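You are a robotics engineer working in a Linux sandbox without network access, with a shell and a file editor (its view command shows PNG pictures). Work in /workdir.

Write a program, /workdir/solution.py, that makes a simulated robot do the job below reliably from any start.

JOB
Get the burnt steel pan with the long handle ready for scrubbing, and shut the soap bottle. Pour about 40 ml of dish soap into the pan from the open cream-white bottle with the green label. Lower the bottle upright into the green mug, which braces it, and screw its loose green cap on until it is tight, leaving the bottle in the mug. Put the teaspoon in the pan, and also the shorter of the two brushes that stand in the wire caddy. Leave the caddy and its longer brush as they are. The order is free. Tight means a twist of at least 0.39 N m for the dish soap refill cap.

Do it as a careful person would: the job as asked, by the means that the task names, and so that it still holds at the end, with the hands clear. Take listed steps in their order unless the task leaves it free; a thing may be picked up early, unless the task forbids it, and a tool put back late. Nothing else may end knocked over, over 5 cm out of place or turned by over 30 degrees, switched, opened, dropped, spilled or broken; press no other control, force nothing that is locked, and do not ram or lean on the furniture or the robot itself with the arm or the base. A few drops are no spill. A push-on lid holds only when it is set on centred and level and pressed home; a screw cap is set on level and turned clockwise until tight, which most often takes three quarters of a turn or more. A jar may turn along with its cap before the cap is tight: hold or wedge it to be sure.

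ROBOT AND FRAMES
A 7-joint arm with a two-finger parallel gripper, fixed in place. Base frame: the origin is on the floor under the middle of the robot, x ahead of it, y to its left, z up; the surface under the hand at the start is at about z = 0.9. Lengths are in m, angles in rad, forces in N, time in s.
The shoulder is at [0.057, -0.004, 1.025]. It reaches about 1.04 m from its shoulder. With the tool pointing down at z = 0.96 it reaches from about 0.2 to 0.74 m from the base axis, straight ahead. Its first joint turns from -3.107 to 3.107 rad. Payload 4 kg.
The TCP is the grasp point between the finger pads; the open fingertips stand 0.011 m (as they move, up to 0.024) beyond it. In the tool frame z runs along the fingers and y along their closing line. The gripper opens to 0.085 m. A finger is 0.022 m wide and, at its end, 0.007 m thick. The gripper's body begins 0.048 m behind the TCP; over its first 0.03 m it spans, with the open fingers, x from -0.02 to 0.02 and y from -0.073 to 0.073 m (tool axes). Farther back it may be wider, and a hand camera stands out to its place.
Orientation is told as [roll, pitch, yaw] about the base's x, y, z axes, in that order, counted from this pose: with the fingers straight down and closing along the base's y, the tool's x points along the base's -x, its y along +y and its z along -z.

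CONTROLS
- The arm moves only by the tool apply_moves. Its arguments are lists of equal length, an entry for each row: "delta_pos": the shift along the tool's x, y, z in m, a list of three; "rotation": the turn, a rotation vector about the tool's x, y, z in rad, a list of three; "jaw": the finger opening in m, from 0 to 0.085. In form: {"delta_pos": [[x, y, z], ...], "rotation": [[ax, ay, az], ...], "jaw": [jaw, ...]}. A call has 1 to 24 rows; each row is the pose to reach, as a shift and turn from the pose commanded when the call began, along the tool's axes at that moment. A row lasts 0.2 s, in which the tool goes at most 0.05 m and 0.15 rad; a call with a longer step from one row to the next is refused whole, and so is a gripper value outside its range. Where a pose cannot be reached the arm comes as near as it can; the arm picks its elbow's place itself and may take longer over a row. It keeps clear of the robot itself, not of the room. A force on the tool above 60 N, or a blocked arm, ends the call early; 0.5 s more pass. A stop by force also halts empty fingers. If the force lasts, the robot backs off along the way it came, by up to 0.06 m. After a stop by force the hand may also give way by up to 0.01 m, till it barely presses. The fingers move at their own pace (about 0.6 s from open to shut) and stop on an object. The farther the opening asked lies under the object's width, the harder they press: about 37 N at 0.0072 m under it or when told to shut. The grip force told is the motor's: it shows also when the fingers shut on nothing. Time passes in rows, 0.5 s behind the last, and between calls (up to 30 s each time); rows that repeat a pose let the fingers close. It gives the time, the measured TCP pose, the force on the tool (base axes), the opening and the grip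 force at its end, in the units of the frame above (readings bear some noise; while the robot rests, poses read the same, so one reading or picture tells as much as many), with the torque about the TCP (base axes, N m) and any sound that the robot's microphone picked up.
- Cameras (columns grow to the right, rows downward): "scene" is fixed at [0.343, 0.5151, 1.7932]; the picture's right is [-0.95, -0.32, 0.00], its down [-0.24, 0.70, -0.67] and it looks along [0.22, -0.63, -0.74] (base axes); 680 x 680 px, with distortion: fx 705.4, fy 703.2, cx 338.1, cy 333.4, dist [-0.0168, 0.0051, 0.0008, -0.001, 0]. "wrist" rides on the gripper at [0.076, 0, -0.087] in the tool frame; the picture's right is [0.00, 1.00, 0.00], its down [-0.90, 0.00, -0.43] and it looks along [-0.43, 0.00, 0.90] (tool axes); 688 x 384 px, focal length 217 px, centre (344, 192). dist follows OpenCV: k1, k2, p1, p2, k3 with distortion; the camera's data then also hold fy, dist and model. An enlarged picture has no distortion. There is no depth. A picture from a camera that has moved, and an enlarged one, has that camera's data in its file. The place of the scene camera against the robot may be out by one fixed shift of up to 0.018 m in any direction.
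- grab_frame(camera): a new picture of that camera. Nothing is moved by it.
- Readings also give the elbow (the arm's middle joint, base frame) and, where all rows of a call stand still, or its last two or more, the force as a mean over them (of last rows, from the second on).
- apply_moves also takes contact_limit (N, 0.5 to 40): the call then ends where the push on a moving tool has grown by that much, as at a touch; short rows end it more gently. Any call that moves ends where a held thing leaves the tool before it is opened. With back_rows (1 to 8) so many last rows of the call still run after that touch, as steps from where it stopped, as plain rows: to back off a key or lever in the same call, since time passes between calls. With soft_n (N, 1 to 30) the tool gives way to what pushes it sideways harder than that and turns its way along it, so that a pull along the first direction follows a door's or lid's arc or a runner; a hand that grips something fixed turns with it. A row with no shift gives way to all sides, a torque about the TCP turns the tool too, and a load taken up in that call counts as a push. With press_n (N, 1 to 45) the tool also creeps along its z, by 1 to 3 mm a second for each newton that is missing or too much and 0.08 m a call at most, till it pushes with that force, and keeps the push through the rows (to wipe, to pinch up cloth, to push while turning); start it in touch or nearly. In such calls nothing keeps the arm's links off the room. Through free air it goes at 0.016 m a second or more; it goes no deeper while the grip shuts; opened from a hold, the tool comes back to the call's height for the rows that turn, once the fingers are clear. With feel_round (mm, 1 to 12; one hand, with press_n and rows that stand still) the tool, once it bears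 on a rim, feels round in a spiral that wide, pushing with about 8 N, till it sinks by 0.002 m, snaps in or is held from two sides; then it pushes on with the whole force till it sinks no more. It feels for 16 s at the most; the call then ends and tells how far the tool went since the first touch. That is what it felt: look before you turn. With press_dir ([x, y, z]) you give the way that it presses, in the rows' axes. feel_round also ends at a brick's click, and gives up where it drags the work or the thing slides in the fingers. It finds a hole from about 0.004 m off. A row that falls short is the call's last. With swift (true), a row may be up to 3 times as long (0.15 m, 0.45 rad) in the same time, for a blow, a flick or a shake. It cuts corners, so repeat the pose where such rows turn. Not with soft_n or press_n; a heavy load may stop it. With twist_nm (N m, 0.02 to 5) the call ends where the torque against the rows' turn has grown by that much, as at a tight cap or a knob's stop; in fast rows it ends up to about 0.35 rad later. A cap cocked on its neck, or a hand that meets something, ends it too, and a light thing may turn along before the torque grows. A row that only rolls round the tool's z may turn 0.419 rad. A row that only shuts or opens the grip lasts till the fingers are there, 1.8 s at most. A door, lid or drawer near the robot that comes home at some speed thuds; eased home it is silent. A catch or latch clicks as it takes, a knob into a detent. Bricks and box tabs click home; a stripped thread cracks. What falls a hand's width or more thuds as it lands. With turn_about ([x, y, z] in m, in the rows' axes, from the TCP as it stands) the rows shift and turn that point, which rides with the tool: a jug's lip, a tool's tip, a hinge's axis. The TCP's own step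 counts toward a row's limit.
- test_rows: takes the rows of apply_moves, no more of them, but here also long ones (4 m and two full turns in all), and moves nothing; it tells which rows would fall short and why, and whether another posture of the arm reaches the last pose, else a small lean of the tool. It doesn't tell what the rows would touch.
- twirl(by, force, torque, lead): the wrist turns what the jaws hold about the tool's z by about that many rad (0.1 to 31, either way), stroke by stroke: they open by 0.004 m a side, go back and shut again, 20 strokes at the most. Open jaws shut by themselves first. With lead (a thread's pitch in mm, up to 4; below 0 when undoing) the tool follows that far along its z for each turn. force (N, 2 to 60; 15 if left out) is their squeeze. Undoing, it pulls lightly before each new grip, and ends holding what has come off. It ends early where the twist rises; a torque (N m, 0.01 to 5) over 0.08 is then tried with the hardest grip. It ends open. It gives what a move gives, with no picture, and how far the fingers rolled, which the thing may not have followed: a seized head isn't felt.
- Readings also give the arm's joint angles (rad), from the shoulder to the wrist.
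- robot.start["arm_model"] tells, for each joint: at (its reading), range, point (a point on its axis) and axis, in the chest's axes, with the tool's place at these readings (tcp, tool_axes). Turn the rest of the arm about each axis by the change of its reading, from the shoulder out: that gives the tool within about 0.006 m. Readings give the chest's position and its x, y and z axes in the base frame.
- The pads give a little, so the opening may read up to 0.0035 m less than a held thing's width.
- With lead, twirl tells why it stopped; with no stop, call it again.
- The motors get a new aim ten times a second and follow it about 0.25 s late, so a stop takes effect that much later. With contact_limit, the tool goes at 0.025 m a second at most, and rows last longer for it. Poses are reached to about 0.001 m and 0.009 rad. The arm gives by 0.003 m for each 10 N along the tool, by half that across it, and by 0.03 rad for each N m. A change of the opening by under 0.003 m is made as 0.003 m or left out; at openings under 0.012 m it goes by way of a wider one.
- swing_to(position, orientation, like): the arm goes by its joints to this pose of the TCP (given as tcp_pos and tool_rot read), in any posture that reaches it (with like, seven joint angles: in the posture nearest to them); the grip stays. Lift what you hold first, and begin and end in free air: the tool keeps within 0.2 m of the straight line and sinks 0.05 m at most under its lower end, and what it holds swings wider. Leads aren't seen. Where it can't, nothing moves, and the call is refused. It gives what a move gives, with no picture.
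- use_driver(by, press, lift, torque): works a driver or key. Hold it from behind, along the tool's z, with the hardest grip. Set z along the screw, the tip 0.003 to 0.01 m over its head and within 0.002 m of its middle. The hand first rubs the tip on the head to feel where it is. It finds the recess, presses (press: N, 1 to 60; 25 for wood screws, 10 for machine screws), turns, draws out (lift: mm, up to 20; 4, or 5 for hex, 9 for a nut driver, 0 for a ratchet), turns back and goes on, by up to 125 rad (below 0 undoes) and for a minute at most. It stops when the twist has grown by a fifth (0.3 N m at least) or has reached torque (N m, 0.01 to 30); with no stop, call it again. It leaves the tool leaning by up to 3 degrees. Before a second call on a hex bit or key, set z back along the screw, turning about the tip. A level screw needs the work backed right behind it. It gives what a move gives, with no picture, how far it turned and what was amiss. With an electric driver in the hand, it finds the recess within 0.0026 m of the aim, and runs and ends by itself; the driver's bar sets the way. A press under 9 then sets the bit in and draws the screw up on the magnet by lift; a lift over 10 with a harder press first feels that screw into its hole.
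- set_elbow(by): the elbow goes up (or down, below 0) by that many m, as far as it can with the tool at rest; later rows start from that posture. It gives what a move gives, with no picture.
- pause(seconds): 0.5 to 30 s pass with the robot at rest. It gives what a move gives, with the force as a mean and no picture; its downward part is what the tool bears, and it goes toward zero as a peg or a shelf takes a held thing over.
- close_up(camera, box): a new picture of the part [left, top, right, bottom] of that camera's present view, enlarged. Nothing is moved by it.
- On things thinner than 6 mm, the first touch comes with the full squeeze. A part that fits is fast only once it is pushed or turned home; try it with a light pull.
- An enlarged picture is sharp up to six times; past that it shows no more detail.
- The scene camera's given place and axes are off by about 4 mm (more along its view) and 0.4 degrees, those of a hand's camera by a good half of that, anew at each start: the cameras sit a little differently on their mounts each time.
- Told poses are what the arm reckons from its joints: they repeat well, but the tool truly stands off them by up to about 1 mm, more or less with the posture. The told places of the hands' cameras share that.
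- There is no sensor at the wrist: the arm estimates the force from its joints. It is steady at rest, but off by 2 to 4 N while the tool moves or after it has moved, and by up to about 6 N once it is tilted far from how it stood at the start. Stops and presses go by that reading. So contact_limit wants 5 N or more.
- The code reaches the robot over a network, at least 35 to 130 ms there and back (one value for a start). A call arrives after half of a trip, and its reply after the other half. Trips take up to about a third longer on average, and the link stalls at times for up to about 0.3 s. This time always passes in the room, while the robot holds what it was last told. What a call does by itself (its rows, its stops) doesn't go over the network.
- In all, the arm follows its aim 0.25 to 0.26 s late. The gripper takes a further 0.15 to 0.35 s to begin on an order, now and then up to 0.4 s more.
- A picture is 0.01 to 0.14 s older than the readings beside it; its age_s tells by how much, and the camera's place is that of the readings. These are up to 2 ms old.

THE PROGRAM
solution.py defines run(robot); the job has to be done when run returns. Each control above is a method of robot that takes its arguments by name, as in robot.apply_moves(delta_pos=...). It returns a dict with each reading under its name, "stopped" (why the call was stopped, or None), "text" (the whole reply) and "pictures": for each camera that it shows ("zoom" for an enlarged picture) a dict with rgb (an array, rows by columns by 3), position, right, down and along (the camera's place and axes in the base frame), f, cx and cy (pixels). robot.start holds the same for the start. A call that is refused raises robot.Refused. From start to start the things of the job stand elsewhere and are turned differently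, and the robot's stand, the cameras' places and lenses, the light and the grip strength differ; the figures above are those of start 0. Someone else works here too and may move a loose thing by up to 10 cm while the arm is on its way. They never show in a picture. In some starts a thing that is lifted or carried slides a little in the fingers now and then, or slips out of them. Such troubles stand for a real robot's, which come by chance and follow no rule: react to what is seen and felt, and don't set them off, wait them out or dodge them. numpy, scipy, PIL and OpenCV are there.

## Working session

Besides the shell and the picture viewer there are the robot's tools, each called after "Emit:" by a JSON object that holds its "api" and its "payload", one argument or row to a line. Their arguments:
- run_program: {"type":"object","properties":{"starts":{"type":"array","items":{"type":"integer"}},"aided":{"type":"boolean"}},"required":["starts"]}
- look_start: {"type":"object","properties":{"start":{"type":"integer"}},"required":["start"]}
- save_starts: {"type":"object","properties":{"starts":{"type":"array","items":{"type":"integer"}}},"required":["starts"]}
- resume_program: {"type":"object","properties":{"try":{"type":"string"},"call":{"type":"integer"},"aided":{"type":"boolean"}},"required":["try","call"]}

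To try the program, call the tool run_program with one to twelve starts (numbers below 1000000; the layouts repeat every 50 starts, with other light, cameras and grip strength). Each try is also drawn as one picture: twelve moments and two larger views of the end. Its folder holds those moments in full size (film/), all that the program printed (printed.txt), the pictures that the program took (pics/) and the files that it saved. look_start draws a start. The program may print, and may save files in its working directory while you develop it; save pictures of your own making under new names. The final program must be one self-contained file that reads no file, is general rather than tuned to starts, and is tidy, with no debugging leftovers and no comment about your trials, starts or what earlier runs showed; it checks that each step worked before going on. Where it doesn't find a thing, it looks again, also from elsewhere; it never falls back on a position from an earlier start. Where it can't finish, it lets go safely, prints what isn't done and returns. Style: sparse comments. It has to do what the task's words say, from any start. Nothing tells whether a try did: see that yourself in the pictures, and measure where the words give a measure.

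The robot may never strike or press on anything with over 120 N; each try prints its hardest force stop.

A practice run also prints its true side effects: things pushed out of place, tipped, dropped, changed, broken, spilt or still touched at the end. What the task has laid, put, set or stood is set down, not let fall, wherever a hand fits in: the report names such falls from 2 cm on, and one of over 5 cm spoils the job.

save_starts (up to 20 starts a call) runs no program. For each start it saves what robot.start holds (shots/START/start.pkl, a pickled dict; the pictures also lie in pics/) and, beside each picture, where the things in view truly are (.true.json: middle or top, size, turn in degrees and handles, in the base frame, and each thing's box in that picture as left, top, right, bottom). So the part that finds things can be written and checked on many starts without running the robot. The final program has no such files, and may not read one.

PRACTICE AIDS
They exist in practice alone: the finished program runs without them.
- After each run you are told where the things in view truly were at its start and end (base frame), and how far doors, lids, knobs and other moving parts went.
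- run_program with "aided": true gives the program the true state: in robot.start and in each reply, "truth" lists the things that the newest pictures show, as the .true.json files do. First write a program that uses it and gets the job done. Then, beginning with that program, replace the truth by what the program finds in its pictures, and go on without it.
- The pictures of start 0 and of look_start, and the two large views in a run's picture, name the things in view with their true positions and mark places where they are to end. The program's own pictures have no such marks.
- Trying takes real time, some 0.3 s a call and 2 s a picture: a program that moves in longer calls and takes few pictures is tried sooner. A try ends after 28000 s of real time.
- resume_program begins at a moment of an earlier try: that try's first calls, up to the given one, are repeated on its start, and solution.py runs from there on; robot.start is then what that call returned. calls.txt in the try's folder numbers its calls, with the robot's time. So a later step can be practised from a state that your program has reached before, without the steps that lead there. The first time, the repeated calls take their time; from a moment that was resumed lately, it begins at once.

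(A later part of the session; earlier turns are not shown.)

```bash
cd /workdir/dev && cat src/a_base.py src/b_arm.py
```

```text
"""Soap the pan, cap the bottle in the mug, and lay the teaspoon and the short brush in the pan."""
import contextlib
import itertools

import cv2
import numpy as np
from scipy import ndimage, optimize, signal
from scipy.spatial.transform import Rotation

UP = np.array([0.0, 0.0, 1.0])
DOWNWARD = np.diag([-1.0, 1.0, -1.0])
NOTHING = np.zeros((0, 4))
COUNTER = 0.9
OPEN = 0.085

# Sizes of the things; heights count from each thing's foot.
BOTTLE_R, BOTTLE_H, SHOULDER_H, NECK_R, NECK_H, BOTTLE_WALL = 0.033, 0.19, 0.1335, 0.0145, 0.1715, 0.0012
MUG_R, MUG_H, MUG_FLOOR = 0.040, 0.094, 0.007
CAP_R, CAP_H, CAPPED_H = 0.0183, 0.0175, 0.196
PAN_R, PAN_H, PAN_FLOOR, PAN_FLOOR_R, PAN_REACH = 0.069, 0.068, 0.004, 0.063, 0.215
SPOON_L, BRUSH_L = 0.14, 0.164
BRUSH_R, BRUSH_GRIP_H, BRUSH_HEAD_H, LONG_HEAD_H = 0.0085, 0.101, 0.153, 0.21

# The soap runs at RUNNINESS times the cube of what stands over the lip (ml and s); FILM stays on the bottle's wall.
DOSE, FILM, RUNNINESS = 40.0, 1.0, 1.5e-5
BOTTLE_GRIP_H, BOTTLE_TILT, CARRY_H = 0.118, 0.9, 0.125
CAP_SLANT, STROKE, PRESS, TIGHT = 0.27, 2.8, 53.0, 0.39
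JAWS = {"bottle": OPEN, "cap": 0.052, "spoon": 0.026, "brush": 0.038}
WIDTHS = {"bottle": 0.065, "cap": 0.036, "spoon": 0.0075, "brush": 0.016}


class Trouble(Exception):
    """A step did not work out."""


def unit(v):
    v = np.asarray(v, float)
    return v / np.linalg.norm(v, axis=-1, keepdims=True)


def heading(azimuth):
    return np.stack([np.cos(azimuth), np.sin(azimuth), np.zeros_like(azimuth)], -1)


def azimuth_of(v):
    return float(np.arctan2(v[1], v[0]))


def wrap(angle):
    return (angle + np.pi) % (2 * np.pi) - np.pi


def above(p, height=0.0):
    return np.array([p[0], p[1], COUNTER + height])


def apart(p, q):
    return float(np.hypot(p[0] - q[0], p[1] - q[1]))


def turn(rotvec):
    return cv2.Rodrigues(np.array(rotvec, float))[0]


def turn_of(R):
    return Rotation.from_matrix(R).as_rotvec()


def turn_between(a, b):
    axis = np.cross(a, b)
    return turn(axis * np.arctan2(np.linalg.norm(axis), a @ b) / (np.linalg.norm(axis) + 1e-12))


def tool_axes(azimuth, tilt=0.0, roll=0.0):
    """Fingers tilted from straight down toward the azimuth, with the camera on that side."""
    return turn(azimuth * UP) @ turn([0, -tilt, 0]) @ DOWNWARD @ turn([0, 0, np.pi + roll])


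def ring(count):
    return heading(np.arange(count) * 2 * np.pi / count)


def ramp(x, low, high):
    return np.clip((x - low) / (high - low), 0.0, 1.0)


def fingertip(jaw):
    """How far the fingertips stand beyond the TCP at this opening."""
    return float(np.interp(jaw, [0.0, 0.025, 0.045, 0.065, OPEN], [0.024, 0.024, 0.022, 0.018, 0.011]))


def beads(a, b, radius, count):
    """Spheres (x, y, z, radius) along a line."""
    return np.c_[np.linspace(a, b, count), np.full(count, radius)]


def hand_spheres(jaw):
    half = jaw / 2
    parts = [beads([0, 0, -0.10], [0, 0, -0.13], 0.039, 3), beads([0, 0, -0.16], [0, 0, -0.31], 0.047, 6),
             beads([0.066, -0.028, -0.155], [0.066, 0.028, -0.155], 0.026, 3),
             [[0.083, 0, -0.099, 0.028], [-0.052, 0, -0.092, 0.027]]]
    for side in (-1, 1):
        knuckle = side * (0.033 + 0.5 * half)
        parts += [beads([0, side * (half + 0.003), fingertip(jaw) - 0.011], [0, side * (half + 0.006), -0.015], 0.011, 3),
                  beads([0, side * (half + 0.012), -0.028], [0, knuckle, -0.048], 0.017, 3),
                  beads([0, knuckle, -0.066], [0, side * 0.012, -0.072], 0.022, 3)]
    return np.vstack(parts)


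class Kinematics:
    def __init__(self, start):
        model = start["arm_model"]
        origin, axes = np.array(start["chest position"]), np.array(start["chest axes"])
        self.at = np.array(model["at"])
        self.low, self.high = np.array(model["range"]).T
        self.points = np.array(model["point"]) @ axes + origin
        self.axes = unit(np.array(model["axis"]) @ axes)
        self.tcp = np.array(model["tcp"]) @ axes + origin
        self.tool = Rotation.from_matrix((np.array(model["tool_axes"]) @ axes).T).as_matrix()
        self.shoulder = np.array([*self.points[0, :2], self.points[1, 2]])
        self.upper, self.fore, self.hand = np.linalg.norm(np.diff([*self.points[1::2], self.tcp], axis=0), axis=1)

    def forward(self, q):
        """The TCP, the tool's axes, and a point and the axis of each joint."""
        R, shift = np.eye(3), np.zeros(3)
        points, axes = np.empty((7, 3)), np.empty((7, 3))
        for i in range(7):
            points[i], axes[i] = R @ self.points[i] + shift, R @ self.axes[i]
            R = R @ turn(self.axes[i] * (q[i] - self.at[i]))
            shift = points[i] - R @ self.points[i]
        return R @ self.tcp + shift, R @ self.tool, points, axes

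    def follow(self, q, p, R):
        """The posture that reaches the pose from a nearby posture, or None."""
        for k in range(25):
            tcp, tool, points, axes = self.forward(q)
            error = np.r_[p - tcp, 0.3 * turn_of(R @ tool.T)]
            if k > 3 and np.linalg.norm(error) < 5e-4:
                return q
            J = np.vstack([np.cross(axes, tcp - points).T, 0.3 * axes.T])
            inverse = J.T @ np.linalg.inv(J @ J.T + 1e-4 * np.eye(6))
            ease = np.clip(self.low + 0.4 - q, 0, None) - np.clip(q - self.high + 0.4, 0, None)
            ease[2] -= 0.2 * q[2]
            step = inverse @ error + (k < 3) * (np.eye(7) - inverse @ J) @ ease
            q = np.clip(q + step * min(1.0, 0.4 / (np.abs(step).max() + 1e-9)), self.low, self.high)
        return None

    def solve(self, p, R):
        """An elbow-up posture, with the wrist bent downward where its joints have room for that, or None."""
        wrist = p - self.hand * R[:, 2] - self.shoulder
        span = np.linalg.norm(wrist)
        bend = (span ** 2 - self.upper ** 2 - self.fore ** 2) / (2 * self.upper * self.fore)
        if not -0.9 < bend < 0.995:
            return None
        q = np.zeros(7)
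        q[0], q[3] = azimuth_of(wrist), np.arccos(bend)
        q[1] = np.arccos(wrist[2] / span) - np.arctan2(self.fore * np.sin(q[3]), self.upper + self.fore * bend)
        _, tool, _, axes = self.forward(q)
        basis = np.array([np.cross(axes[5], axes[4]), axes[5], axes[4]])
        M = basis @ R @ tool.T @ basis.T
        a, b, c = np.arctan2(M[1, 2], M[0, 2]), np.arccos(np.clip(M[2, 2], -1, 1)), np.arctan2(M[2, 1], -M[2, 0])
        c *= np.sign(axes[4] @ axes[6])
        found = [self.follow(np.r_[q[:4], seed], p, R) for seed in ([a, b, c], [wrap(a + np.pi), -b, wrap(c + np.pi)])]
        return max((q for q in found if q is not None), default=None,
                   key=lambda q: min((self.high - np.abs(q))[4::2].min(), 0.6) + 0.1 * (q[5] > 0))

    def margin(self, q):
        return float(min((q - self.low).min(), (self.high - q).min()))

    def radial(self, p):
        return azimuth_of(p - self.shoulder)


def post_distance(P, centre, radius, top):
    out = np.hypot(P[:, 0] - centre[0], P[:, 1] - centre[1]) - radius
    return corner_distance(out, P[:, 2] - COUNTER - top)


def corner_distance(*gaps):
    gaps = np.array(gaps)
    return np.linalg.norm(np.maximum(gaps, 0), axis=0) + np.minimum(gaps.max(axis=0), 0)


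def rod_distance(P, a, b, radius):
    along = np.clip((P - a) @ (b - a) / ((b - a) @ (b - a)), 0, 1)
    return np.linalg.norm(P - a - along[:, None] * (b - a), axis=1) - radius


class World:
    """Where the things were last seen, and how near a set of spheres comes to them."""

    def __init__(self):
        self.at = {}
        self.facing = {}
        self.inward = None
        self.spots = []

    def braced(self):
        return {"bottle", "mug"} <= set(self.at) and apart(self.at["bottle"], self.at["mug"]) < MUG_R

    def note(self, name, place, facing):
        """Takes in a sighting; the mug goes with the bottle that stands in it."""
        if name == "bottle" and self.braced():
            self.at["mug"] = above(place + (self.at["mug"] - place) * 0.002 / max(apart(self.at["mug"], place), 0.002))
        self.at[name], self.facing[name] = place, facing

    def along(self):
        """The direction along the wall from the pan toward the caddy."""
        left = np.cross(UP, self.inward)
        return left * np.sign((self.at["caddy"] - self.at["pan"]) @ left)

    def distances(self, P):
        at, facing = self.at, self.facing
        yield "counter", P[:, 2] - COUNTER
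        if "bottle" in at:
            for radius, top in ((BOTTLE_R, 0.145), (0.027, 0.163), (0.02, 0.2)):
                yield "bottle", post_distance(P, at["bottle"], radius, top)
        if "mug" in at:
            yield "mug", post_distance(P, at["mug"], MUG_R, MUG_H)
            yield "mug", post_distance(P, at["mug"] + 0.06 * heading(facing["mug"]), 0.017, 0.085)
        if "cap" in at:
            yield "cap", post_distance(P, at["cap"], CAP_R, CAP_H)
        for name, radius in (("spoon", 0.012), ("brush", 0.035)):
            if name in at:
                half = 0.06 * heading(facing.get(name) or 0.0)
                yield name, rod_distance(P, at[name] - half, at[name] + half, radius)
        if "pan" in at:
            wall = np.abs(np.hypot(*(P - at["pan"]).T[:2]) - PAN_R + 0.003) - 0.004
            yield "pan", corner_distance(wall, P[:, 2] - COUNTER - PAN_H)
            way = heading(facing["pan"])
            yield "pan", rod_distance(P, above(at["pan"], 0.056) + PAN_R * way,
                                      above(at["pan"], 0.087) + (PAN_REACH - 0.01) * way, 0.013)
        if self.inward is None:
            return
        depth = P @ self.inward
        yield "wall", max(at["pan"] @ self.inward + PAN_R, at["caddy"] @ self.inward + 0.12) - depth
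        front, side, height = at["caddy"] @ self.inward - depth, (P - at["caddy"]) @ self.along(), P[:, 2] - COUNTER
        for reach, half, top in ((0.04, 0.155, 0.095), (0.012, 0.142, 0.165), (0.045, 0.12, 0.165)):
            yield "caddy", corner_distance(front - reach, np.abs(side) - half, height - top)
        yield "caddy", corner_distance(front - 0.04, np.abs(side - 0.03) - 0.08, height - 0.25)
        yield "tap", corner_distance(front - 0.22, np.abs(side - 0.2) - 0.04, height - 0.40)

    def clearance(self, spheres, skip=()):
        return min((float((d - spheres[:, 3]).min()) for name, d in self.distances(spheres[:, :3]) if name not in skip),
                   default=1.0)


def between(a, b, step, swivel):
    """Poses from a to b, at most a step and a swivel apart."""
    spin = turn_of(a[1].T @ b[1])
    count = int(max(1, np.ceil(np.linalg.norm(b[0] - a[0]) / step), np.ceil(np.linalg.norm(spin) / swivel)))
    return [(a[0] + (b[0] - a[0]) * k / count, a[1] @ turn(spin * k / count)) for k in range(1, count + 1)]


def through(poses, step, swivel):
    return poses[:1] + [pose for a, b in zip(poses, poses[1:]) for pose in between(a, b, step, swivel)]


def placed(spheres, p, R):
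    return np.c_[spheres[:, :3] @ R.T + p, spheres[:, 3]]


LIFTS = ((0, 0), (0, 0.04), (0.3, 0), (0.3, 0.05), (0, 0.1), (0.6, 0), (0.6, 0.06), (0.3, 0.12), (0, 0.18))


class Arm:
    def __init__(self, robot, world):
        self.robot, self.world = robot, world
        self.model = Kinematics(robot.start)
        self.jaw = OPEN
        self.load = NOTHING
        self.note(robot.start)

    def note(self, reply):
        self.p = np.array(reply["tcp_pos"])
        self.R = Rotation.from_euler("xyz", reply["tool_rot"]).as_matrix() @ DOWNWARD
        self.q = np.array(reply["joint angles"])
        self.width = reply["gripper_width"]
        self.force, self.torque = np.array(reply.get("mean force", reply["force"])), np.array(reply["torque"])
        self.time = reply["t"]
        self.stopped = reply["stopped"]

    def rows(self, poses, **options):
        self.note(self.robot.apply_moves(delta_pos=[(self.R.T @ (p - self.p)).tolist() for p, _ in poses],
                                         rotation=[turn_of(self.R.T @ R).tolist() for _, R in poses],
                                         jaw=[float(self.jaw)] * len(poses), **options))

    def trace(self, poses, step=0.04, swivel=0.12, **options):
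        """Moves through the poses; False where the arm was stopped or fell short."""
        path = through([(self.p, self.R)] + poses, step, swivel)[1:]
        size = int(np.ceil(len(path) / np.ceil(len(path) / 24)))
        for k in range(0, len(path), size):
            part = path[k:k + size]
            self.rows(part, **options)
            if not self.stopped and not self.near(*part[-1], 0.006, 0.025) and self.near(*part[-1], 0.03, 0.1):
                self.rows(part[-1:], **options)
            if self.stopped or not self.near(*part[-1], 0.006, 0.025):
                return False
        return True

    def move(self, poses, **options):
        if not self.trace(poses, **options):
            raise Trouble("the arm was stopped on its way" if self.stopped else "the arm did not get to its pose")

    def go(self, p, R=None, **options):
        return self.trace([(p, self.R if R is None else R)], **options)

    def near(self, p, R, shift, angle):
        return np.linalg.norm(p - self.p) < shift and np.linalg.norm(turn_of(self.R.T @ R)) < angle

    def settle(self, p, R, shift=0.001, angle=0.008):
        for _ in range(4):
            if self.near(p, R, shift, angle):
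                return
            self.go(p, R)

    def feel(self, p, R=None, limit=6.0, step=0.003):
        """Creeps toward the pose; True where something was touched on the way."""
        self.go(p, R, step=step, contact_limit=limit)
        return bool(self.stopped)

    def grip(self, jaw):
        if jaw != self.jaw:
            self.jaw = jaw
            self.rows([(self.p, self.R)] * 2)

    def wait(self, seconds):
        self.note(self.robot.pause(seconds=seconds))

    def body(self, p, R, q=None, jaw=None):
        """Spheres over the hand and its load and, given a posture, over the arm's links."""
        parts = [placed(np.vstack([hand_spheres(self.width if jaw is None else jaw), self.load]), p, R)]
        if q is not None:
            shoulder, elbow, wrist = self.model.forward(q)[2][1::2]
            parts += [beads(shoulder, elbow, 0.052, 10)[2:], beads(elbow, wrist, 0.052, 8)]
        return np.vstack(parts)

    def room(self, poses, skip=(), jaw=None, q=None):
        """The least clearance along the poses and the postures that reach them; -1 where one is out of reach."""
        least, postures = 1.0, []
        for p, R in poses:
            q = self.model.solve(p, R) if q is None else self.model.follow(q, p, R)
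            if q is None or self.model.margin(q) < 0.06:
                return -1.0, None
            least = min(least, self.world.clearance(self.body(p, R, q, jaw), skip))
            postures.append(q)
        return least, np.array(postures)

    def choose(self, options, skip=(), jaw=None, onward=False, need=0.003, enough=0.03, nimble=True):
        """Of (cost, poses, label) options, the poses and label with most room and ease for the arm."""
        best, chosen = -np.inf, None
        for cost, poses, label in sorted(options, key=lambda option: option[0]):
            if 2.0 - cost <= best:
                break
            path = through([(self.p, self.R)] * onward + poses, 0.06, 0.25)[onward:]
            room, postures = self.room(path, skip, jaw, self.q if onward else None)
            if room < need:
                continue
            ease = min(min(self.model.margin(q) + 0.1, abs(q[5]) if nimble else 1.0) for q in postures)
            rating = np.sqrt(min(room / enough, 1.0)) + min(ease / 0.35, 1.0) - cost
            if rating > best:
                best, chosen = rating, (poses, label)
        if chosen is None:
            raise Trouble("there is no room for the hand")
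        return chosen

    def stations(self, a, b, splits=2):
        """Postures to swing through from a to b, so that the hand does not sag on its way."""
        middle = (a + b) / 2
        ends = [self.model.forward(q)[0][2] for q in (a, b)]
        lowest = min(self.model.forward(q)[0][2] for q in np.linspace(a, b, 7))
        p, R = self.model.forward(middle)[:2]
        if splits == 0 or lowest > min(ends) - 0.03:
            return [b]
        middle = self.model.follow(middle, np.r_[p[:2], np.mean(ends)], R)
        return [b] if middle is None else self.stations(a, middle, splits - 1) + self.stations(middle, b, splits - 1)

    def swing_room(self, stations):
        postures = [q for a, b in zip(stations, stations[1:]) for q in np.linspace(a, b, int(np.abs(b - a).max() / 0.08) + 3)]
        return min(self.world.clearance(self.body(*self.model.forward(q)[:2], q)) for q in postures)

    def swing(self, q, splits=2):
        p, R = self.model.forward(q)[:2]
        try:
            self.note(self.robot.swing_to(position=p.tolist(), like=q.tolist(),
                                          orientation=Rotation.from_matrix(R @ DOWNWARD).as_euler("xyz").tolist()))
        except self.robot.Refused:
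            self.stopped = None
            return splits > 0 and self.swing((self.q + q) / 2, splits - 1) and self.swing(q, splits - 1)
        return not self.stopped

    def raised(self, p, R, q, height):
        """The pose lifted to that height, leant and drawn back as far as reach and room require, and its posture."""
        out, side = heading(self.model.radial(p) + np.array([0, np.pi / 2]))
        need = min(0.02, self.room([(p, R)], q=q)[0] - 0.003)
        most, found = -1.0, ((p, R), q)
        for lean, back in LIFTS:
            top = above(p, max(height, p[2] - COUNTER)) - back * out, turn(-lean * side) @ R
            room, postures = self.room(between((p, R), top, 0.05, 0.2), q=q)
            if postures is not None and room > need:
                room = self.world.clearance(self.body(*top, postures[-1]))
                if room > most + 0.005:
                    most, found = room, (top, postures[-1])
                if most > 0.03:
                    break
        return found

    def rise(self):
        """Lifts the hand to above the tallest of the loose things."""
        if self.p[2] < COUNTER + 0.23:
            self.go(*self.raised(self.p, self.R, self.q, 0.26)[0], step=0.03)

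    def travel(self, p, R, detour=True):
        """Goes through free air to the pose, over whatever is in the way."""
        goal = self.model.solve(p, R)
        if goal is None:
            raise Trouble("a pose is out of reach")
        routes = []
        for height in (0.0, 0.16, 0.24, 0.30, 0.36):
            (first, a), (second, b) = self.raised(self.p, self.R, self.q, height), self.raised(p, R, goal, height)
            room, postures = self.room(between(first, second, 0.04, 0.12), q=a)
            if room > 0 and np.abs(np.diff([a, *postures, b], axis=0)).max() < 0.4:
                routes.append((min(room, 0.035) + 0.002, [first, second], []))
            stations = self.stations(a, b)
            routes.append((min(self.swing_room([a] + stations), 0.035), [first], stations))
            if max(route[0] for route in routes) >= 0.035:
                break
        room, poses, stations = max(routes, key=lambda route: route[0])
        if room < 0.004 and detour:
            azimuth = self.model.radial((self.p + p) / 2)
            self.travel(above(self.model.shoulder + 0.5 * heading(azimuth), 0.36), tool_axes(azimuth, 0.9), False)
            return self.travel(p, R, False)
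        if room < 0.004:
            raise Trouble("no free way was found")
        if not self.near(*poses[-1], 0.003, 0.015):
            self.move(poses)
        for q in stations:
            if not self.swing(q) and (self.stopped or not self.go(*self.model.forward(q)[:2])):
                raise Trouble("the arm was stopped on its way")
        if not self.near(p, R, 0.003, 0.015):
            self.move([(p, R)], step=0.03)
```

```bash
cd /workdir/dev && cat src/g_job.py
```

```text
class Job:
    def __init__(self, robot):
        self.world = World()
        self.arm = Arm(robot, self.world)
        self.eyes = Eyes(robot, self.arm, self.world)
        self.plan = Planner(self.arm, self.world)
        self.held = self.rest = self.hold = self.full = self.floor = None
        self.poured, self.eagerness = 0.0, 6.0

    def close_in(self, name, ready, grasp):
        """Goes from the ready pose to the grasp, as long as the thing is seen to stay where it was."""
        arm, world = self.arm, self.world
        planned = world.at[name]
        for share in (1 / 3, 2 / 3, 1.0) if name == "bottle" else (1.0,):
            if not self.eyes.check(name, 0.007):
                return False
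            p = ready[0] + share * (grasp[0] - ready[0]) + (world.at[name] - planned) * [1, 1, 0]
            if arm.feel(p, grasp[1], limit=12.0, step=0.005):
                return False
        arm.settle(p, grasp[1])
        return self.eyes.check(name, 0.007)

    def clasp(self, name):
        arm = self.arm
        arm.grip(0.0)
        self.held, self.rest = name, (arm.p, arm.R)
        if not self.holding():
            raise Trouble(f"the fingers did not close on the {name}")

    def holding(self):
        return abs(self.arm.width - WIDTHS[self.held]) < 0.0045

    def take(self, name, ready, grasp):
        self.arm.grip(JAWS[name])
        self.arm.travel(*ready)
        if not self.close_in(name, ready, grasp):
            self.arm.go(*ready, step=0.02)
            raise Trouble(f"the {name} was not where the hand went for it")
        self.clasp(name)

    def lift(self, poses, step=0.015):
        if not self.arm.trace(poses, step=step) or not self.holding():
            raise Trouble(f"the {self.held} did not come up with the hand")
        self.world.at.pop(self.held, None)

    def release(self):
        """Opens the fingers and draws them back."""
        arm = self.arm
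        arm.grip(max(JAWS[self.held], min(arm.width + 0.01, OPEN)))
        self.world.at[self.held] = above(arm.p)
        self.held, arm.load = None, NOTHING
        clear = arm.p - 0.08 * arm.R[:, 2]
        arm.go(clear, step=0.02) or arm.go(clear, step=0.02)

    def put_down(self):
        """Sets the held thing down on a free spot of the counter."""
        arm = self.arm
        spot = self.plan.free_spot(0.04)
        if self.held == "bottle":
            way, azimuth = self.plan.stand(self.hold, spot, ("counter",))
            arm.move(way, step=0.025, swivel=0.09)
            p, R = self.hold.upright(spot - 0.01 * UP, azimuth)
        else:
            over, (p, R) = self.plan.set_down(self.rest, spot, JAWS[self.held])
            arm.travel(*over)
        arm.feel(p - 0.001 * UP, R, limit=7.0, step=0.005)
        self.release()

    def let_go(self):
        """Frees the hand after a trouble and lifts it clear."""
        arm = self.arm
        arm.wait(1.0)
        if self.held and self.holding() and apart(arm.p, self.rest[0]) > 0.02:
            with contextlib.suppress(Trouble):
                self.put_down()
        if self.held:
            if arm.width > 0.003:
                arm.feel(np.r_[arm.p[:2], self.rest[0][2]], limit=7.0, step=0.005)
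            self.release()
        arm.rise()
        arm.grip(OPEN)

    def gauge(self, seen, view):
        level = soap_level(view, self.arm.p + self.arm.R @ seen, self.arm.R @ self.hold.axis)
        return level and millilitres(level)

    def take_bottle(self):
        """Grips the standing bottle and reads how much has been poured from it."""
        self.eyes.find("bottle")
        self.take("bottle", *self.plan.bottle_grasp())
        seen, view = self.eyes.gripped_mouth()
        self.hold = Hold(seen, self.arm.R.T @ UP)
        self.arm.load = self.hold.spheres()
        volume = self.gauge(seen, view)
        if volume is None:
            raise Trouble("the soap in the bottle is not seen")
        self.full = self.full or volume
        self.poured = self.full - volume
        say("standing", round(volume, 1), round(self.poured, 1))

    def regard_bottle(self):
        """Whether the bottle has kept its place in the fingers, and the millilitres in it."""
        seen, view = self.eyes.held_mouth(self.hold.seen)
        steady = np.linalg.norm(seen - self.hold.seen) < 0.002
        log("held", (1000 * (seen - self.hold.seen)).round(1))
        if not steady:
            self.hold = self.hold.slid(seen)
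            self.arm.load = self.hold.spheres()
        return steady, self.gauge(seen, view)

    def carry(self, poses, name, radius):
        """Carries the bottle along the poses, with a look at the goal from the last one that shows it."""
        arm = self.arm
        path = through([(arm.p, arm.R)] + poses, 0.025, 0.09)
        rim = self.world.at[name] + SIGHTS[name][0] * UP + radius * ring(16)
        shares = np.array([self.eyes.in_sight(rim, *pose) for pose in path])
        last = np.flatnonzero(shares >= min(0.7, shares.max()))[-1]
        arm.move(path[:last + 1])
        if self.eyes.moved(name):
            raise Trouble(f"the {name} has been moved")
        arm.move(path[last:])

    def slant(self):
        return np.arccos(min((self.arm.R @ self.hold.axis)[2], 1.0))

    def tip(self, stance, wanted):
        """Holds the bottle over its brim for as long as the wanted millilitres need; gives the excess and the time."""
        arm, volume = self.arm, self.full - self.poured
        brim = brim_angle(volume)
        angle = brim_angle(volume + self.eagerness - optimize.brentq(lambda x: outflow(x, 3.9) - wanted, 1, 300))

        def rolled(angles):
            return [self.hold.tipped(*stance, a) for a in angles]

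        try:
            self.carry(rolled(np.linspace(0, brim - 0.25, 15)), "pan", PAN_R)
            arm.move(rolled([brim - 0.15, brim - 0.06, brim]))
            arm.trace(rolled([angle]))
            excess = max(volume - capacity(self.slant()) + self.eagerness, 1.0)
            seconds = 0.9 + 0.2 * np.arange(20)
            count = int(np.abs(outflow(excess, seconds) - wanted).argmin())
            self.poured += outflow(excess, seconds[count])
            back = through([(arm.p, arm.R)] + rolled(self.slant() - 0.1 * np.arange(1, 6)), 0.04, 0.14)[1:6]
            arm.rows([(arm.p, arm.R)] * count + back)
        finally:
            arm.trace(rolled(np.linspace(max(self.slant() - 0.1, 0.0), 0, 10)))
        arm.wait(1.0)
        return excess, seconds[count]

    def pour(self):
        """Pours dose by dose; False where the reading is in doubt or the bottle needs a new grip."""
        first = self.hold
        for _ in range(8):
            poured, lacking = self.poured, DOSE + FILM - self.poured
            if lacking < 3.5:
                return True
            way, stance = self.plan.pour(self.hold, brim_angle(self.full - poured) + 0.12)
            self.arm.move(way, step=0.025, swivel=0.09)
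            steady, before = self.regard_bottle()
            if np.linalg.norm(self.hold.seen - first.seen) > 0.015:
                break
            if not steady:
                continue
            excess, seconds = self.tip(stance, min(lacking, 34.0))
            steady, after = self.regard_bottle()
            say("dose", stance[2], round(excess), round(seconds, 1), round(self.poured - poured), before and round(before, 1), after and round(after, 1), steady)
            if not (steady and before and after):
                break
            self.poured = poured + before - after
            self.eagerness += optimize.brentq(lambda x: outflow(x, seconds) - max(before - after, 2.0), 1, 500) - excess
        return False

    def stand_in_mug(self):
        """Lowers the bottle till it stands, trying round about where it meets the mug's rim."""
        arm, place = self.arm, above(self.world.at["mug"], MUG_FLOOR)
        way, azimuth = self.plan.stand(self.hold, place, ("counter", "mug", "cap", "spoon"))
        self.carry(way, "mug", MUG_R)
        for ahead, aside in ((0, 0), (1, 0), (-1, 0), (0, 1), (0, -1), (2, 0), (-2, 0)):
            self.regard_bottle()
            spot = place + 0.004 * turn(azimuth * UP) @ [ahead, aside, 0]
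            over = self.hold.upright(above(spot, MUG_H + 0.01), azimuth)
            arm.settle(*over)
            arm.feel(*self.hold.upright(above(spot, -0.004), azimuth), limit=7.0, step=0.005)
            log("foot", (arm.p + arm.R @ self.hold.foot).round(4))
            if not self.holding():
                break
            if (arm.p + arm.R @ self.hold.foot)[2] < COUNTER + 0.02:
                return
            arm.go(*over, step=0.01)
        raise Trouble("the bottle does not go down into the mug")

    def soap(self):
        self.eyes.find("pan")
        if not self.world.braced():
            self.eyes.find("mug")
        self.take_bottle()
        measured = self.world.braced() and self.poured > DOSE - 3
        if not measured:
            self.lift([(above(self.arm.p, BOTTLE_GRIP_H + CARRY_H), self.arm.R)])
            measured = self.pour()
            self.stand_in_mug()
        self.release()
        if not self.eyes.bottle_in_mug():
            self.arm.rise()
            self.eyes.find("mug")
            raise Trouble("the bottle does not stand in the mug")
        if not measured:
            raise Trouble("the dose is not measured out")

    def right_cap(self):
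        """Finds the cap and, where it has fallen over, turns it till it lies on its opening."""
        for _ in range(5):
            self.arm.grip(OPEN)
            self.eyes.find("cap")
            opening = self.eyes.cap_opening()
            if opening[2] < -0.5:
                return
            grasp, rest = self.plan.cap_turn(opening)
            self.take("cap", *grasp)
            self.lift([(self.arm.p + 0.05 * UP, self.arm.R)])
            self.rest = rest
            self.put_down()
        raise Trouble("the cap does not come to lie on its opening")

    def slip_on(self, under, R):
        """Feels for the neck's rim, hooks the slanted cap over it and levels it; gives the opening's place, or None."""
        arm, mouth = self.arm, self.world.at["bottle"] + BOTTLE_H * UP
        way = unit(R[:, 0] * [1, 1, 0])

        def pose(ahead, height, slant=0.0):
            slanted = R @ turn([0, -slant, 0])
            return mouth + ahead * way + height * UP - slanted @ under, slanted

        arm.move([pose(0.005, 0.02)], step=0.02)
        if not arm.feel(*pose(0.005, -0.006), step=0.002):
            return None
        under = under + (mouth - arm.p - arm.R @ under)[2] * R.T @ UP
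        arm.move([pose(0.004, 0.012)], step=0.01)
        under = self.eyes.held_cap(under)
        arm.move([pose(0.004, 0.012, CAP_SLANT)])
        hooked = [pose(0.004, 0.001, CAP_SLANT)] * 2 + [pose(-0.0025, -0.001, 0.92 * CAP_SLANT)] * 2
        arm.trace(hooked + [pose(-0.0025, -0.005), pose(0.0, -0.007), pose(0.0, -0.016)], 0.002, 0.05, contact_limit=7.0)
        say("cap on", (1000 * (arm.p + arm.R @ under - mouth)).round(1), (1000 * under).round(1))
        return arm.p + arm.R @ under if (arm.p + arm.R @ under - mouth)[2] < -0.006 else None

    def set_cap(self):
        """Puts the cap on the neck and gives it its first turn."""
        arm, world = self.arm, self.world
        self.eyes.find("bottle")
        self.right_cap()
        self.take("cap", *self.plan.cap_grasp())
        level, under = arm.R, self.eyes.held_cap(arm.R.T @ (world.at["cap"] - arm.p) * [1, 0, 1])
        self.lift([(arm.p - 0.05 * arm.R[:, 2], arm.R)])
        arm.load = np.array([[*(under + level.T @ UP * CAP_H / 2), CAP_R + 0.002]])
        R = self.plan.over_neck(level, under, CAP_SLANT)
        ready = world.at["bottle"] + (BOTTLE_H + 0.055) * UP - R @ under - 0.018 * R[:, 0] * [1, 1, 0]
        arm.travel(ready, R)
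        for _ in range(3):
            if not self.eyes.check("bottle", 0.02):
                raise Trouble("the bottle's mouth is not seen under the cap")
            centre = self.slip_on(under, R)
            if centre is not None:
                turns = [turn(-angle * UP) for angle in np.linspace(0.2, STROKE, 14)]
                arm.rows([(centre + T @ (arm.p - centre), T @ arm.R) for T in turns], press_n=15, press_dir=(-arm.R.T @ UP).tolist())
                return self.release()
            arm.move([(arm.p + 0.02 * UP, arm.R), (ready, R)], step=0.02)
        raise Trouble("the cap does not go on the neck")

    def rub_round(self, top, R, twists):
        """One stroke with the fingertips on the cap, whose push also holds the bottle fast; True once it is tight."""
        arm, turned = self.arm, 0.0
        arm.grip(0.024)
        arm.settle(top + 0.031 * UP, R)
        arm.feel(top + 0.015 * UP, R, step=0.002)
        arm.rows([(arm.p, arm.R)] * 8, press_n=45)
        lowest = arm.p[2] - 0.004
        while turned < STROKE - 0.01 and arm.p[2] > lowest and apart(arm.p, top) < 0.004:
            idle = min(np.median(twists[:8] or 0.0), 0.05)
            turned = min(turned + (0.14 if max(twists[-2:], default=0.0) > idle + 0.2 else 0.28), STROKE)
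            shift = np.r_[0.25 * (top - arm.p)[:2], np.clip(0.00025 * (arm.force[2] - PRESS), -0.002, 0.002)]
            arm.rows(between((arm.p, arm.R), (arm.p + shift, turn(-turned * UP) @ R), 0.01, 0.08))
            twists.append(arm.torque[2])
            log("twist", arm.torque, arm.force.round(1), (1000 * (arm.p - top)).round(1))
            if len(twists) > 5 and np.median(twists[-6:]) > idle + TIGHT:
                return True
        return False

    def cap(self):
        arm, world, twists = self.arm, self.world, []
        if not world.braced():
            raise Trouble("the bottle does not stand in the mug")
        if "cap" not in world.at or apart(world.at["cap"], world.at["bottle"]) > 0.03:
            self.set_cap()
        R = self.plan.over_neck(tool_axes(0.0), np.array([0.0, 0.0, 0.03]), 0.0)
        for _ in range(4):
            arm.grip(JAWS["cap"])
            arm.travel(world.at["bottle"] + (CAPPED_H + 0.07) * UP, R)
            if not self.eyes.cap_on_bottle():
                self.set_cap()
                continue
            top = world.at["bottle"] + CAPPED_H * UP
            tight = self.rub_round(top, R, twists)
            arm.go(arm.p + 0.045 * UP, step=0.01) or arm.go(top + 0.06 * UP)
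            say("twists", np.round(twists[-7:], 2), len(twists))
            if tight:
                return arm.grip(OPEN)
        raise Trouble("the cap was not felt to get tight")

    def take_rod(self, name):
        """Picks the spoon or the brush off the counter; gives its middle and the way to its head in the tool's axes."""
        arm, world = self.arm, self.world
        self.eyes.find(name)
        self.take(name, *self.plan.rod_grasp(name))
        middle, way = above(world.at[name], SIGHTS[name][0]) - arm.p, heading(world.facing[name])
        self.lift([(arm.p + 0.05 * UP, arm.R)])
        return arm.R.T @ middle * [1, 0, 1], unit(arm.R.T @ way * [1, 0, 1])

    def draw_brush(self, axis):
        """Draws the short brush out of the caddy, forward from under the long one; gives the same as take_rod."""
        arm, inward = self.arm, self.world.inward
        left = np.cross(UP, inward)
        R = tool_axes(azimuth_of(inward), 1.42, -0.6 * axis @ left)
        p = above(self.world.at["caddy"], BRUSH_GRIP_H) - 0.014 * R[:, 2]
        self.world.at.pop("brush", None)
        arm.grip(JAWS["brush"])
        arm.move([(p - 0.06 * inward, R)])
        if arm.feel(p, R, limit=10.0, step=0.005) and not arm.near(p, R, 0.004, 0.05):
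            arm.go(p - 0.08 * inward, R, step=0.02)
            raise Trouble("the way to the brush is blocked")
        arm.grip(0.024)
        self.clasp("brush")
        leant = turn(-0.06 * left) @ R
        self.lift([(p + 0.03 * axis, R), (p + 0.066 * axis - 0.006 * inward, leant),
                   (p + 0.085 * axis - 0.025 * inward, leant)], step=0.005)
        self.rest = above(p, 0.03), tool_axes(0.0)
        arm.move([(arm.p - 0.1 * inward + 0.02 * UP, arm.R)], step=0.02)
        return np.array([0.0, 0.0, 0.014]), unit(R.T @ axis * [1, 0, 1])

    def lay(self, end, along, slope, aside):
        """Stands the held rod's end on the pan's floor and lets it lean on the rim."""
        arm = self.arm
        for _ in range(3):
            over, (p, R) = self.plan.lay(end, along, slope, aside, JAWS[self.held])
            arm.travel(*over)
            if not self.eyes.moved("pan"):
                arm.feel(p + 0.025 * UP, R, limit=8.0, step=0.005) or arm.feel(p, R, limit=5.0)
                log("laid", (arm.p - p).round(4), bool(arm.stopped), arm.width)
                if not self.holding() or (arm.p[2] < p[2] + 0.03 and not self.eyes.moved("pan")):
                    return self.release()
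                arm.move([over], step=0.02)
            self.eyes.find("pan")
        raise Trouble(f"the {self.held} does not go down into the pan")

    def stowed(self, name):
        """Whether the thing, let go of over the pan, has come to lie in it since the last look."""
        at, before = self.world.at, self.floor
        self.arm.grip(OPEN)
        self.floor = self.eyes.pan_floor()
        if before is None or name not in at or apart(at[name], at["pan"]) > 0.1 or not differ(before, self.floor):
            return False
        del at[name]
        return True

    def spoon(self):
        if self.stowed("spoon"):
            return
        middle, way = self.take_rod("spoon")
        along = way * np.sign(way[0])
        self.arm.load = beads(middle - 0.06 * along, middle + 0.03 * along, 0.008, 8)
        self.lay(middle - (SPOON_L / 2 - 0.003) * along, along, 0.6, -0.022)
        if not self.stowed("spoon"):
            raise Trouble("the spoon is not seen in the pan")

    def brush(self):
        if self.stowed("brush"):
            return
        axis = self.eyes.standing_brush()
        middle, way = self.take_rod("brush") if axis is None else self.draw_brush(axis)
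        along = way * np.sign(way[0])
        self.arm.load = np.vstack([beads(middle - 0.07 * way, middle + 0.02 * way, BRUSH_R, 8), [*(middle + 0.054 * way), 0.02]])
        self.lay(middle - (BRUSH_L / 2 - 0.003) * along + [0, 0, 0.007], along, 0.5, 0.01)
        if not self.stowed("brush"):
            raise Trouble("the brush is not seen in the pan")

    def attempt(self, step, tries):
        """Runs a step till it works; gives the last trouble where it never does."""
        troubles = (Trouble, self.arm.robot.Refused)
        for _ in range(tries):
            try:
                return step()
            except troubles as trouble:
                last = trouble
                say("TROUBLE", step.__name__, trouble, (self.arm.stopped or "")[:60])
            with contextlib.suppress(*troubles):
                self.let_go()
        return last


def run(robot):
    job = Job(robot)
    trouble = job.attempt(job.eyes.survey, 3)
    if trouble:
        print(f"Nothing is done: {trouble}.")
        return
    for step, tries, task in ((job.soap, 10, "pouring the soap and standing the bottle in the mug"),
                              (job.cap, 6, "screwing the cap on"), (job.spoon, 6, "putting the teaspoon in the pan"),
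                              (job.brush, 6, "putting the short brush in the pan")):
        trouble = job.attempt(step, tries)
        if trouble:
            print(f"Not done: {task} ({trouble}).")
    job.attempt(job.let_go, 1)
```

```bash
cd /workdir/dev && cat src/e_eyes.py
```

```text
# For each thing: the height of its top, the camera's distance from that, and half the width of its close-up.
SIGHTS = {"bottle": (BOTTLE_H, 0.16, 0.05), "mug": (MUG_H, 0.23, 0.09), "cap": (CAP_H, 0.31, 0.06),
          "spoon": (0.005, 0.33, 0.11), "brush": (0.02, 0.32, 0.14), "pan": (PAN_H, 0.27, 0.13)}
# Azimuth, reach, facing and tilt of the hand for pictures of the whole counter; the second round looks from elsewhere.
OUTLOOKS = (((-0.2, 0.25, -0.3, 0.55), (0.2, 0.36, -0.1, 0.85), (-0.75, 0.36, -0.3, 0.85), (-0.7, 0.42, -0.7, 0.15),
             (-1.1, 0.25, -1.0, 0.55)),
            ((-1.3, 0.4, -0.9, 0.5), (-0.75, 0.48, -0.4, 0.55), (-0.25, 0.42, -0.2, 0.5), (0.1, 0.3, -0.6, 0.4)))


class Sighting:
    """A point that the hand's camera has measured, kept so that it can be worked out anew for a corrected camera."""

    def __init__(self, view, point):
        self.position, self.axes, self.local = view.told, view.told_axes, view.axes @ (point - view.position)

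    def point(self, correction):
        return self.position + (correction[:3] + self.local @ turn(correction[3:])) @ self.axes


class Eyes:
    def __init__(self, robot, arm, world):
        self.robot, self.arm, self.world = robot, arm, world
        self.grey = {"scene": None, "wrist": None}
        self.correction = {"scene": np.zeros(6), "wrist": np.zeros(6)}
        self.lens = robot.start["pictures"]["wrist"]
        self.rims, self.planes = [], []
        scene = View(robot.start["pictures"]["scene"])
        self.ahead = arm.model.radial(scene.position + scene.axes[2] * (COUNTER - scene.position[2]) / scene.axes[2, 2])
        self.middle = above(arm.model.shoulder + 0.42 * heading(self.ahead - 0.3))

    def view(self, picture, camera, masked=True):
        arm, view = self.arm, View(picture, self.grey[camera], self.correction[camera])
        if camera == "scene":
            view.hide(arm.body(arm.p, arm.R, arm.q) + [0, 0, 0, 0.01])
        elif masked:
            view.hide(placed(arm.load + [0, 0, 0, 0.006], arm.p, arm.R), [block @ arm.R.T + arm.p for block in hand_blocks(arm.width)])
        return view

    def frame(self, camera):
        return self.view(self.robot.grab_frame(camera=camera)["pictures"][camera], camera)

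    def close_up(self, point, half, masked=True):
        right, down, along = EYE_AXES @ (self.arm.R.T @ (point - self.arm.p) - EYE)
        scale = self.lens["f"] / max(along, 0.02)
        size = np.array(self.lens["rgb"].shape[1::-1])
        half = min(half * scale, size[1] / 2)
        middle = np.clip([self.lens["cx"] + scale * right, self.lens["cy"] + scale * down], half, size - half)
        box = np.r_[middle - half, middle + half].round().astype(int).tolist()
        return self.view(self.robot.close_up(camera="wrist", box=box)["pictures"]["zoom"], "wrist", masked)

    def sweep(self, outlooks):
        views = []
        for azimuth, reach, facing, tilt in outlooks:
            self.arm.travel(above(self.arm.model.shoulder + reach * heading(self.ahead + azimuth), 0.38),
                            tool_axes(self.ahead + facing, tilt))
            views.append(self.frame("wrist"))
        return views

    def locate(self, name, views, centre=None, half=0.6, rejected=()):
        """Notes the likeliest place of a thing in wide pictures; False where it is not in them."""
        at = self.world.at
        taken = [(at[other], room) for other, room in (("bottle", 0.045), ("mug", 0.05), ("pan", 0.075))
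                 if other in at and other != name and {name, other} != {"bottle", "mug"}]

        def allowed(places):
            reach = np.hypot(*(places - self.arm.model.shoulder).T[:2])
            gaps = [np.hypot(*(places - place).T[:2]) > room for place, room in taken + [(place, 0.05) for place in rejected]]
            return np.all([reach > 0.12, reach < 0.95, *gaps], axis=0)

        if name != "bottle" and "bottle" in at:
            for view in views:
                view.hide(np.vstack([beads(at["bottle"] + 0.03 * UP, at["bottle"] + SHOULDER_H * UP, BOTTLE_R + 0.002, 6),
                                     [*(at["bottle"] + 0.18 * UP), 0.024]]))
        found = search(name, views, self.middle if centre is None else centre, half, allowed)
        log("locate", name, found)
        if found:
            self.world.note(name, found[0], None if name == "cap" else found[1])
        return bool(found)

    def survey(self):
        """Finds the things and the way that the counter runs."""
        world, views = self.world, []
        names = ["bottle", "mug", "pan", "caddy", "cap", "spoon"]
        for outlooks in OUTLOOKS:
            if names:
                views += self.sweep(outlooks)
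                scene = self.frame("scene")
                names = [name for name in names if not self.locate(name, views + [scene] * (name == "mug"))]
        if {"pan", "caddy"} & set(names):
            raise Trouble(f"the {names[0]} was not found")
        self.grey["wrist"] = np.mean([view.grey for view in views], axis=0)
        ways = heading(edge_direction(views, self.middle) + np.arange(4) * np.pi / 2)
        world.inward = ways[np.argmax(ways @ (world.at["pan"] + world.at["caddy"]))]
        self.spot_caddy()
        self.calibrate()
        self.find("pan")
        self.align_scene(scene)
        world.spots = [world.at[name] for name in ("bottle", "mug", "cap", "spoon") if name in world.at]

    def spot_caddy(self):
        """Tells the short brush from the long one in enlarged pictures from two sides."""
        head, views = above(self.world.at["caddy"], BRUSH_HEAD_H), []
        for azimuth in (-0.75, 0.2):
            options = []
            for reach, tilt, aside in itertools.product((0.36, 0.42), (1.1, 0.9), (0.0, -0.3, -0.55)):
                p = above(self.arm.model.shoulder + reach * heading(self.ahead + azimuth), 0.36)
                options.append((reach - 0.25 * (tilt + aside), [(p, tool_axes(azimuth_of(head - p) + aside, tilt))], None))
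            self.arm.travel(*self.arm.choose(options, nimble=False)[0][0])
            views.append(self.close_up(head, 0.17))
        if not self.locate("caddy", views, head, 0.25):
            raise Trouble("the brushes were not found")
        self.stem(views)

    def stem(self, views):
        """Measures the short brush in the caddy; gives its axis, or None."""
        head, score = peak(lambda places: agreed(tuft_score, views, places),
                           patch(above(self.world.at["caddy"], BRUSH_HEAD_H), 0.04, 0.004))
        log("tuft", round(score, 2))
        found = fit_stem(views, head) if score > 0.3 else None
        if found:
            self.world.at["caddy"] = above(found[0])
        return found and found[1]

    def standing_brush(self):
        """The axis of the short brush from two near pictures; None where it is not in the caddy."""
        world, views = self.world, []
        side = np.cross(UP, world.inward) @ world.along()
        for offset, back, height, tilt in ((0.5, 0.2, 0.25, 1.35), (0.0, 0.17, 0.18, 1.5)):
            azimuth = azimuth_of(world.inward) + side * offset
            R = tool_axes(azimuth, tilt)
            self.arm.travel(above(world.at["caddy"], height) - back * heading(azimuth) - R @ EYE, R)
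            views.append(self.close_up(above(world.at["caddy"], 0.15), 0.1))
        return self.stem(views)

    def calibrate(self):
        """Looks at the mug from three sides, which shows how the hand's camera sits on its mount."""
        for _ in range(3):
            self.find("mug")
            self.rims = []
            for offset, tilt in ((1.57, 0.1), (0, 0.7), (-1.57, 0.1)):
                self.hover("mug", offset, tilt)
                view = self.glance("mug")
                if self.measure("mug", view, 0.015):
                    self.rims.append(Sighting(view, above(self.world.at["mug"], MUG_H)))
            if len(self.rims) == 3:
                self.recalibrate()
                self.world.at["mug"] = above(np.mean([rim.point(self.correction["wrist"]) for rim in self.rims], axis=0))
                return
        raise Trouble("the mug could not be measured")

    def recalibrate(self, *planes):
        """Takes in sightings of points in known planes: (sighting, point of the plane, normal, tolerance)."""
        self.planes += planes

        def misses(correction):
            rims = np.array([rim.point(correction)[:2] for rim in self.rims])
            return np.r_[(rims - rims.mean(0)).ravel() / 0.0004, correction / [0.002, 0.002, 0.003, 0.003, 0.003, 0.003],
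                         [(seen.point(correction) - origin) @ normal / slack for seen, origin, normal, slack in self.planes]]

        self.correction["wrist"] = optimize.least_squares(misses, np.zeros(6), x_scale=0.001, loss="soft_l1", f_scale=2).x
        log("correction", (1000 * self.correction["wrist"]).round(1), misses(self.correction["wrist"]).round(1))

    def align_scene(self, scene):
        """Shifts the fixed camera so that it sees the things where the hand's camera does."""
        def agreement(shifts):
            moves = shifts @ scene.told_axes
            return np.nansum([score(scene, self.world.at[name] - moves) for name, score in
                              (("mug", mug_score), ("cap", cap_score), ("pan", pan_rim_score)) if name in self.world.at], 0)

        self.correction["scene"] = np.r_[peak(agreement, patch(0, 0.03, 0.002))[0], 0, 0, 0]

    def hover(self, name, side=0.0, lean=0.3):
        """Brings the camera over the thing, or as nearly so as the arm reaches."""
        top, distance, _ = SIGHTS[name]
        target = self.world.at[name] + top * UP
        radial = self.arm.model.radial(target)
        options = []
        for offset, tilt, slant in itertools.product((0, 0.5, -0.5, 1.1, -1.1), (0.3, 0.1, 0.5, 0.7, 0.9), (0, 0.3, 0.55)):
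            if 0 <= tilt - slant <= max(lean, 0.5):
                azimuth = radial + side + offset
                R, eye = tool_axes(azimuth, tilt), target + distance * (UP - np.tan(slant) * heading(azimuth))
                options.append((0.1 * abs(offset) + 0.2 * abs(tilt - slant - lean) + 0.5 * slant, [(eye - R @ EYE, R)], None))
        self.arm.travel(*self.arm.choose(options, enough=0.02, nimble=False)[0][0])

    def glance(self, name):
        top, _, half = SIGHTS[name]
        return self.close_up(self.world.at[name] + top * UP, half)

    def measure(self, name, view, slack):
        """Notes where a close picture shows the thing; True where that is within the slack of where it was."""
        world = self.world
        before = world.at[name]
        found = FITS[name](view, above(before, MUG_FLOOR * (name == "bottle" and world.braced())), world.facing.get(name))
        log("measure", name, found)
        if found:
            world.note(name, *found)
        return bool(found) and apart(before, found[0]) < slack

    def check(self, name, slack):
        return self.measure(name, self.glance(name), slack)

    def confirm(self, name):
        """Measures the thing from above; False where it is not there."""
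        for _ in range(3):
            before = self.world.at[name]
            try:
                self.hover(name)
            except Trouble:
                return False
            if self.check(name, 0.02):
                return True
            if self.world.at[name] is before:
                break
        return False

    def find(self, name):
        """Looks for the thing where it was, then round about, then over the whole counter."""
        at, rejected, views = self.world.at, [], []
        if name in at:
            if self.confirm(name):
                return
            self.arm.wait(2.0)
            if self.locate(name, [self.frame("wrist")], at[name], 0.15) and self.confirm(name):
                return
        for outlooks in OUTLOOKS:
            views += self.sweep(outlooks)
            for _ in range(3):
                if not self.locate(name, views, rejected=rejected):
                    break
                if self.confirm(name):
                    return
                rejected.append(at[name])
        raise Trouble(f"the {name} was not found")

    def in_sight(self, points, p, R):
        """The share of the points that the hand's camera would see from a pose."""
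        eye, spheres = p + R @ EYE, self.arm.body(p, R)
        right, down, along = EYE_AXES @ R.T @ (points - eye).T
        reach = 0.95 * along / self.lens["f"]
        framed = (np.abs(right) < reach * self.lens["cx"]) & (np.abs(down) < reach * self.lens["cy"])
        return np.mean(framed & ~blocked(eye, unit(points - eye), spheres))

    def moved(self, name):
        """Whether the cameras show, past the hand and its load, that the pan or the mug now stands elsewhere."""
        place = self.world.at[name]
        views = [self.close_up(place + SIGHTS[name][0] * UP, 0.18), self.frame("scene")]
        places = patch(place, 0.111, 0.003)
        scores = agreed(pan_rim_score if name == "pan" else mug_score, views, places)
        here = scores[np.linalg.norm(places - place, axis=1) < 0.01].max()
        log("moved", name, round(here, 2), round(scores.max(), 2), (places[scores.argmax()] - place).round(3))
        if scores.max() < max(0.3, here + 0.15):
            return False
        self.world.at[name] = places[scores.argmax()]
        return True

    def held_mouth(self, guess):
        """The mouth of the bottle in the tool's axes, and the picture of it."""
        p, R = self.arm.p, self.arm.R
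        for half in (0.006, 0.018):
            view = self.close_up(p + R @ guess, NECK_R + half, masked=False)
            mouth = near_mouth(view, p + R @ guess, UP, half)
            if mouth is not None:
                return R.T @ (mouth - p), view
        raise Trouble("the bottle is not seen in the hand")

    def gripped_mouth(self):
        """As held_mouth for the standing bottle, whose known height and centring also correct the camera."""
        p, R = self.arm.p, self.arm.R
        mouth = self.world.at["bottle"] + BOTTLE_H * UP
        seen, view = self.held_mouth(R.T @ (mouth - p))
        sighting = Sighting(view, p + R @ seen)
        if not self.planes:
            self.recalibrate((sighting, mouth, UP, 0.0007), (sighting, p, R[:, 1], 0.0005))
        view.correct(self.correction["wrist"])
        return R.T @ (sighting.point(self.correction["wrist"]) - p), view

    def bottle_in_mug(self):
        """Whether the mug's green wall shows round the lower half of the bottle."""
        foot = self.world.at["bottle"]
        shares = []
        for view in (self.close_up(foot + 0.1 * UP, 0.12), self.frame("scene")):
            near = heading(azimuth_of(view.position - foot) + np.linspace(-0.6, 0.6, 7))
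            wall = above(foot) + (MUG_R - 0.003) * near[:, None] + np.linspace(0.012, 0.045, 6)[:, None] * UP
            shares.append(average(ramp(green(*view.sample(wall.reshape(-1, 3))), 0.06, 0.15)))
        log("in mug", np.round(shares, 2))
        return np.nan_to_num(shares).max() > 0.55

    def cap_opening(self):
        """The way that the loose cap's opening faces."""
        place, facing = self.world.at["cap"], self.world.facing["cap"]
        middle, axis = above(place, CAP_H / 2), UP
        if facing is not None:
            middle, options = above(place, CAP_R), []
            for end, aside, tilt in itertools.product((0, np.pi), (0, 0.4, -0.4), (0.7, 1.0)):
                R, axis = tool_axes(facing + end + aside, tilt), -heading(facing + end)
                eye = middle - 0.15 * heading(facing + end + aside) + 0.2 * UP
                options.append((0.5 * abs(aside), [(eye - R @ EYE, R)], axis))
                R = tool_axes(facing + end + aside + np.pi, tilt - 1.0)
                options.append((0.5 * abs(aside), [(eye - R @ EYE, R)], axis))
            (pose,), axis = self.arm.choose(options, nimble=False)
            self.arm.travel(*pose)
        hollowness = cap_hollowness(self.close_up(middle, 0.05), middle + CAP_H / 2 * axis, axis)
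        say("hollow", round(hollowness, 2), facing)
        return axis if hollowness > 0.65 else -axis

    def held_cap(self, under):
        """The middle of the held cap's opening in the tool's axes, found by shifting it at its height."""
        p, R = self.arm.p, self.arm.R
        foot, way = p + R @ under, unit(np.cross(R[:, 1], UP))
        view = self.close_up(foot + CAP_H / 2 * UP, 0.035, masked=False)
        view.hide(NOTHING, [block @ R.T + p for block in hand_blocks(self.arm.width)])
        shift, share = fit_outline([view], lambda x, _: cap_outline(view, foot + x[0] * way + x[1] * R[:, 1], foot),
                                   [0, 0], [0.01, 0.002], (0.008, 0.004, 0.002, 0.001))
        log("held cap", (1000 * shift).round(2), round(share, 2))
        if share < 0.4:
            raise Trouble("the cap does not sit level in the hand")
        return under + shift[0] * R.T @ way

    def cap_on_bottle(self):
        """Measures the bottle by the cap on it; False where none is there."""
        foot = self.world.at["bottle"] + (CAPPED_H - CAP_H) * UP
        view = self.close_up(foot + CAP_H * UP, 0.045)
        foot, score = peak(lambda places: cap_score(view, places), patch(foot, 0.012, 0.002))
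        xy, share = fit_outline([view], lambda x, _: cap_outline(view, np.r_[x, foot[2]], foot), foot[:2], [0.01] * 2,
                                (0.008, 0.004, 0.0015))
        log("capped", round(score, 2), round(share, 2), xy.round(4))
        if score < 0.35 or share < 0.5:
            return False
        self.world.note("bottle", above(xy, MUG_FLOOR), None)
        return True

    def pan_floor(self):
        """The floor of the pan as seen from above."""
        self.find("pan")
        return counter_map(self.glance("pan"), above(self.world.at["pan"], PAN_FLOOR), 0.06, 0.001)
```

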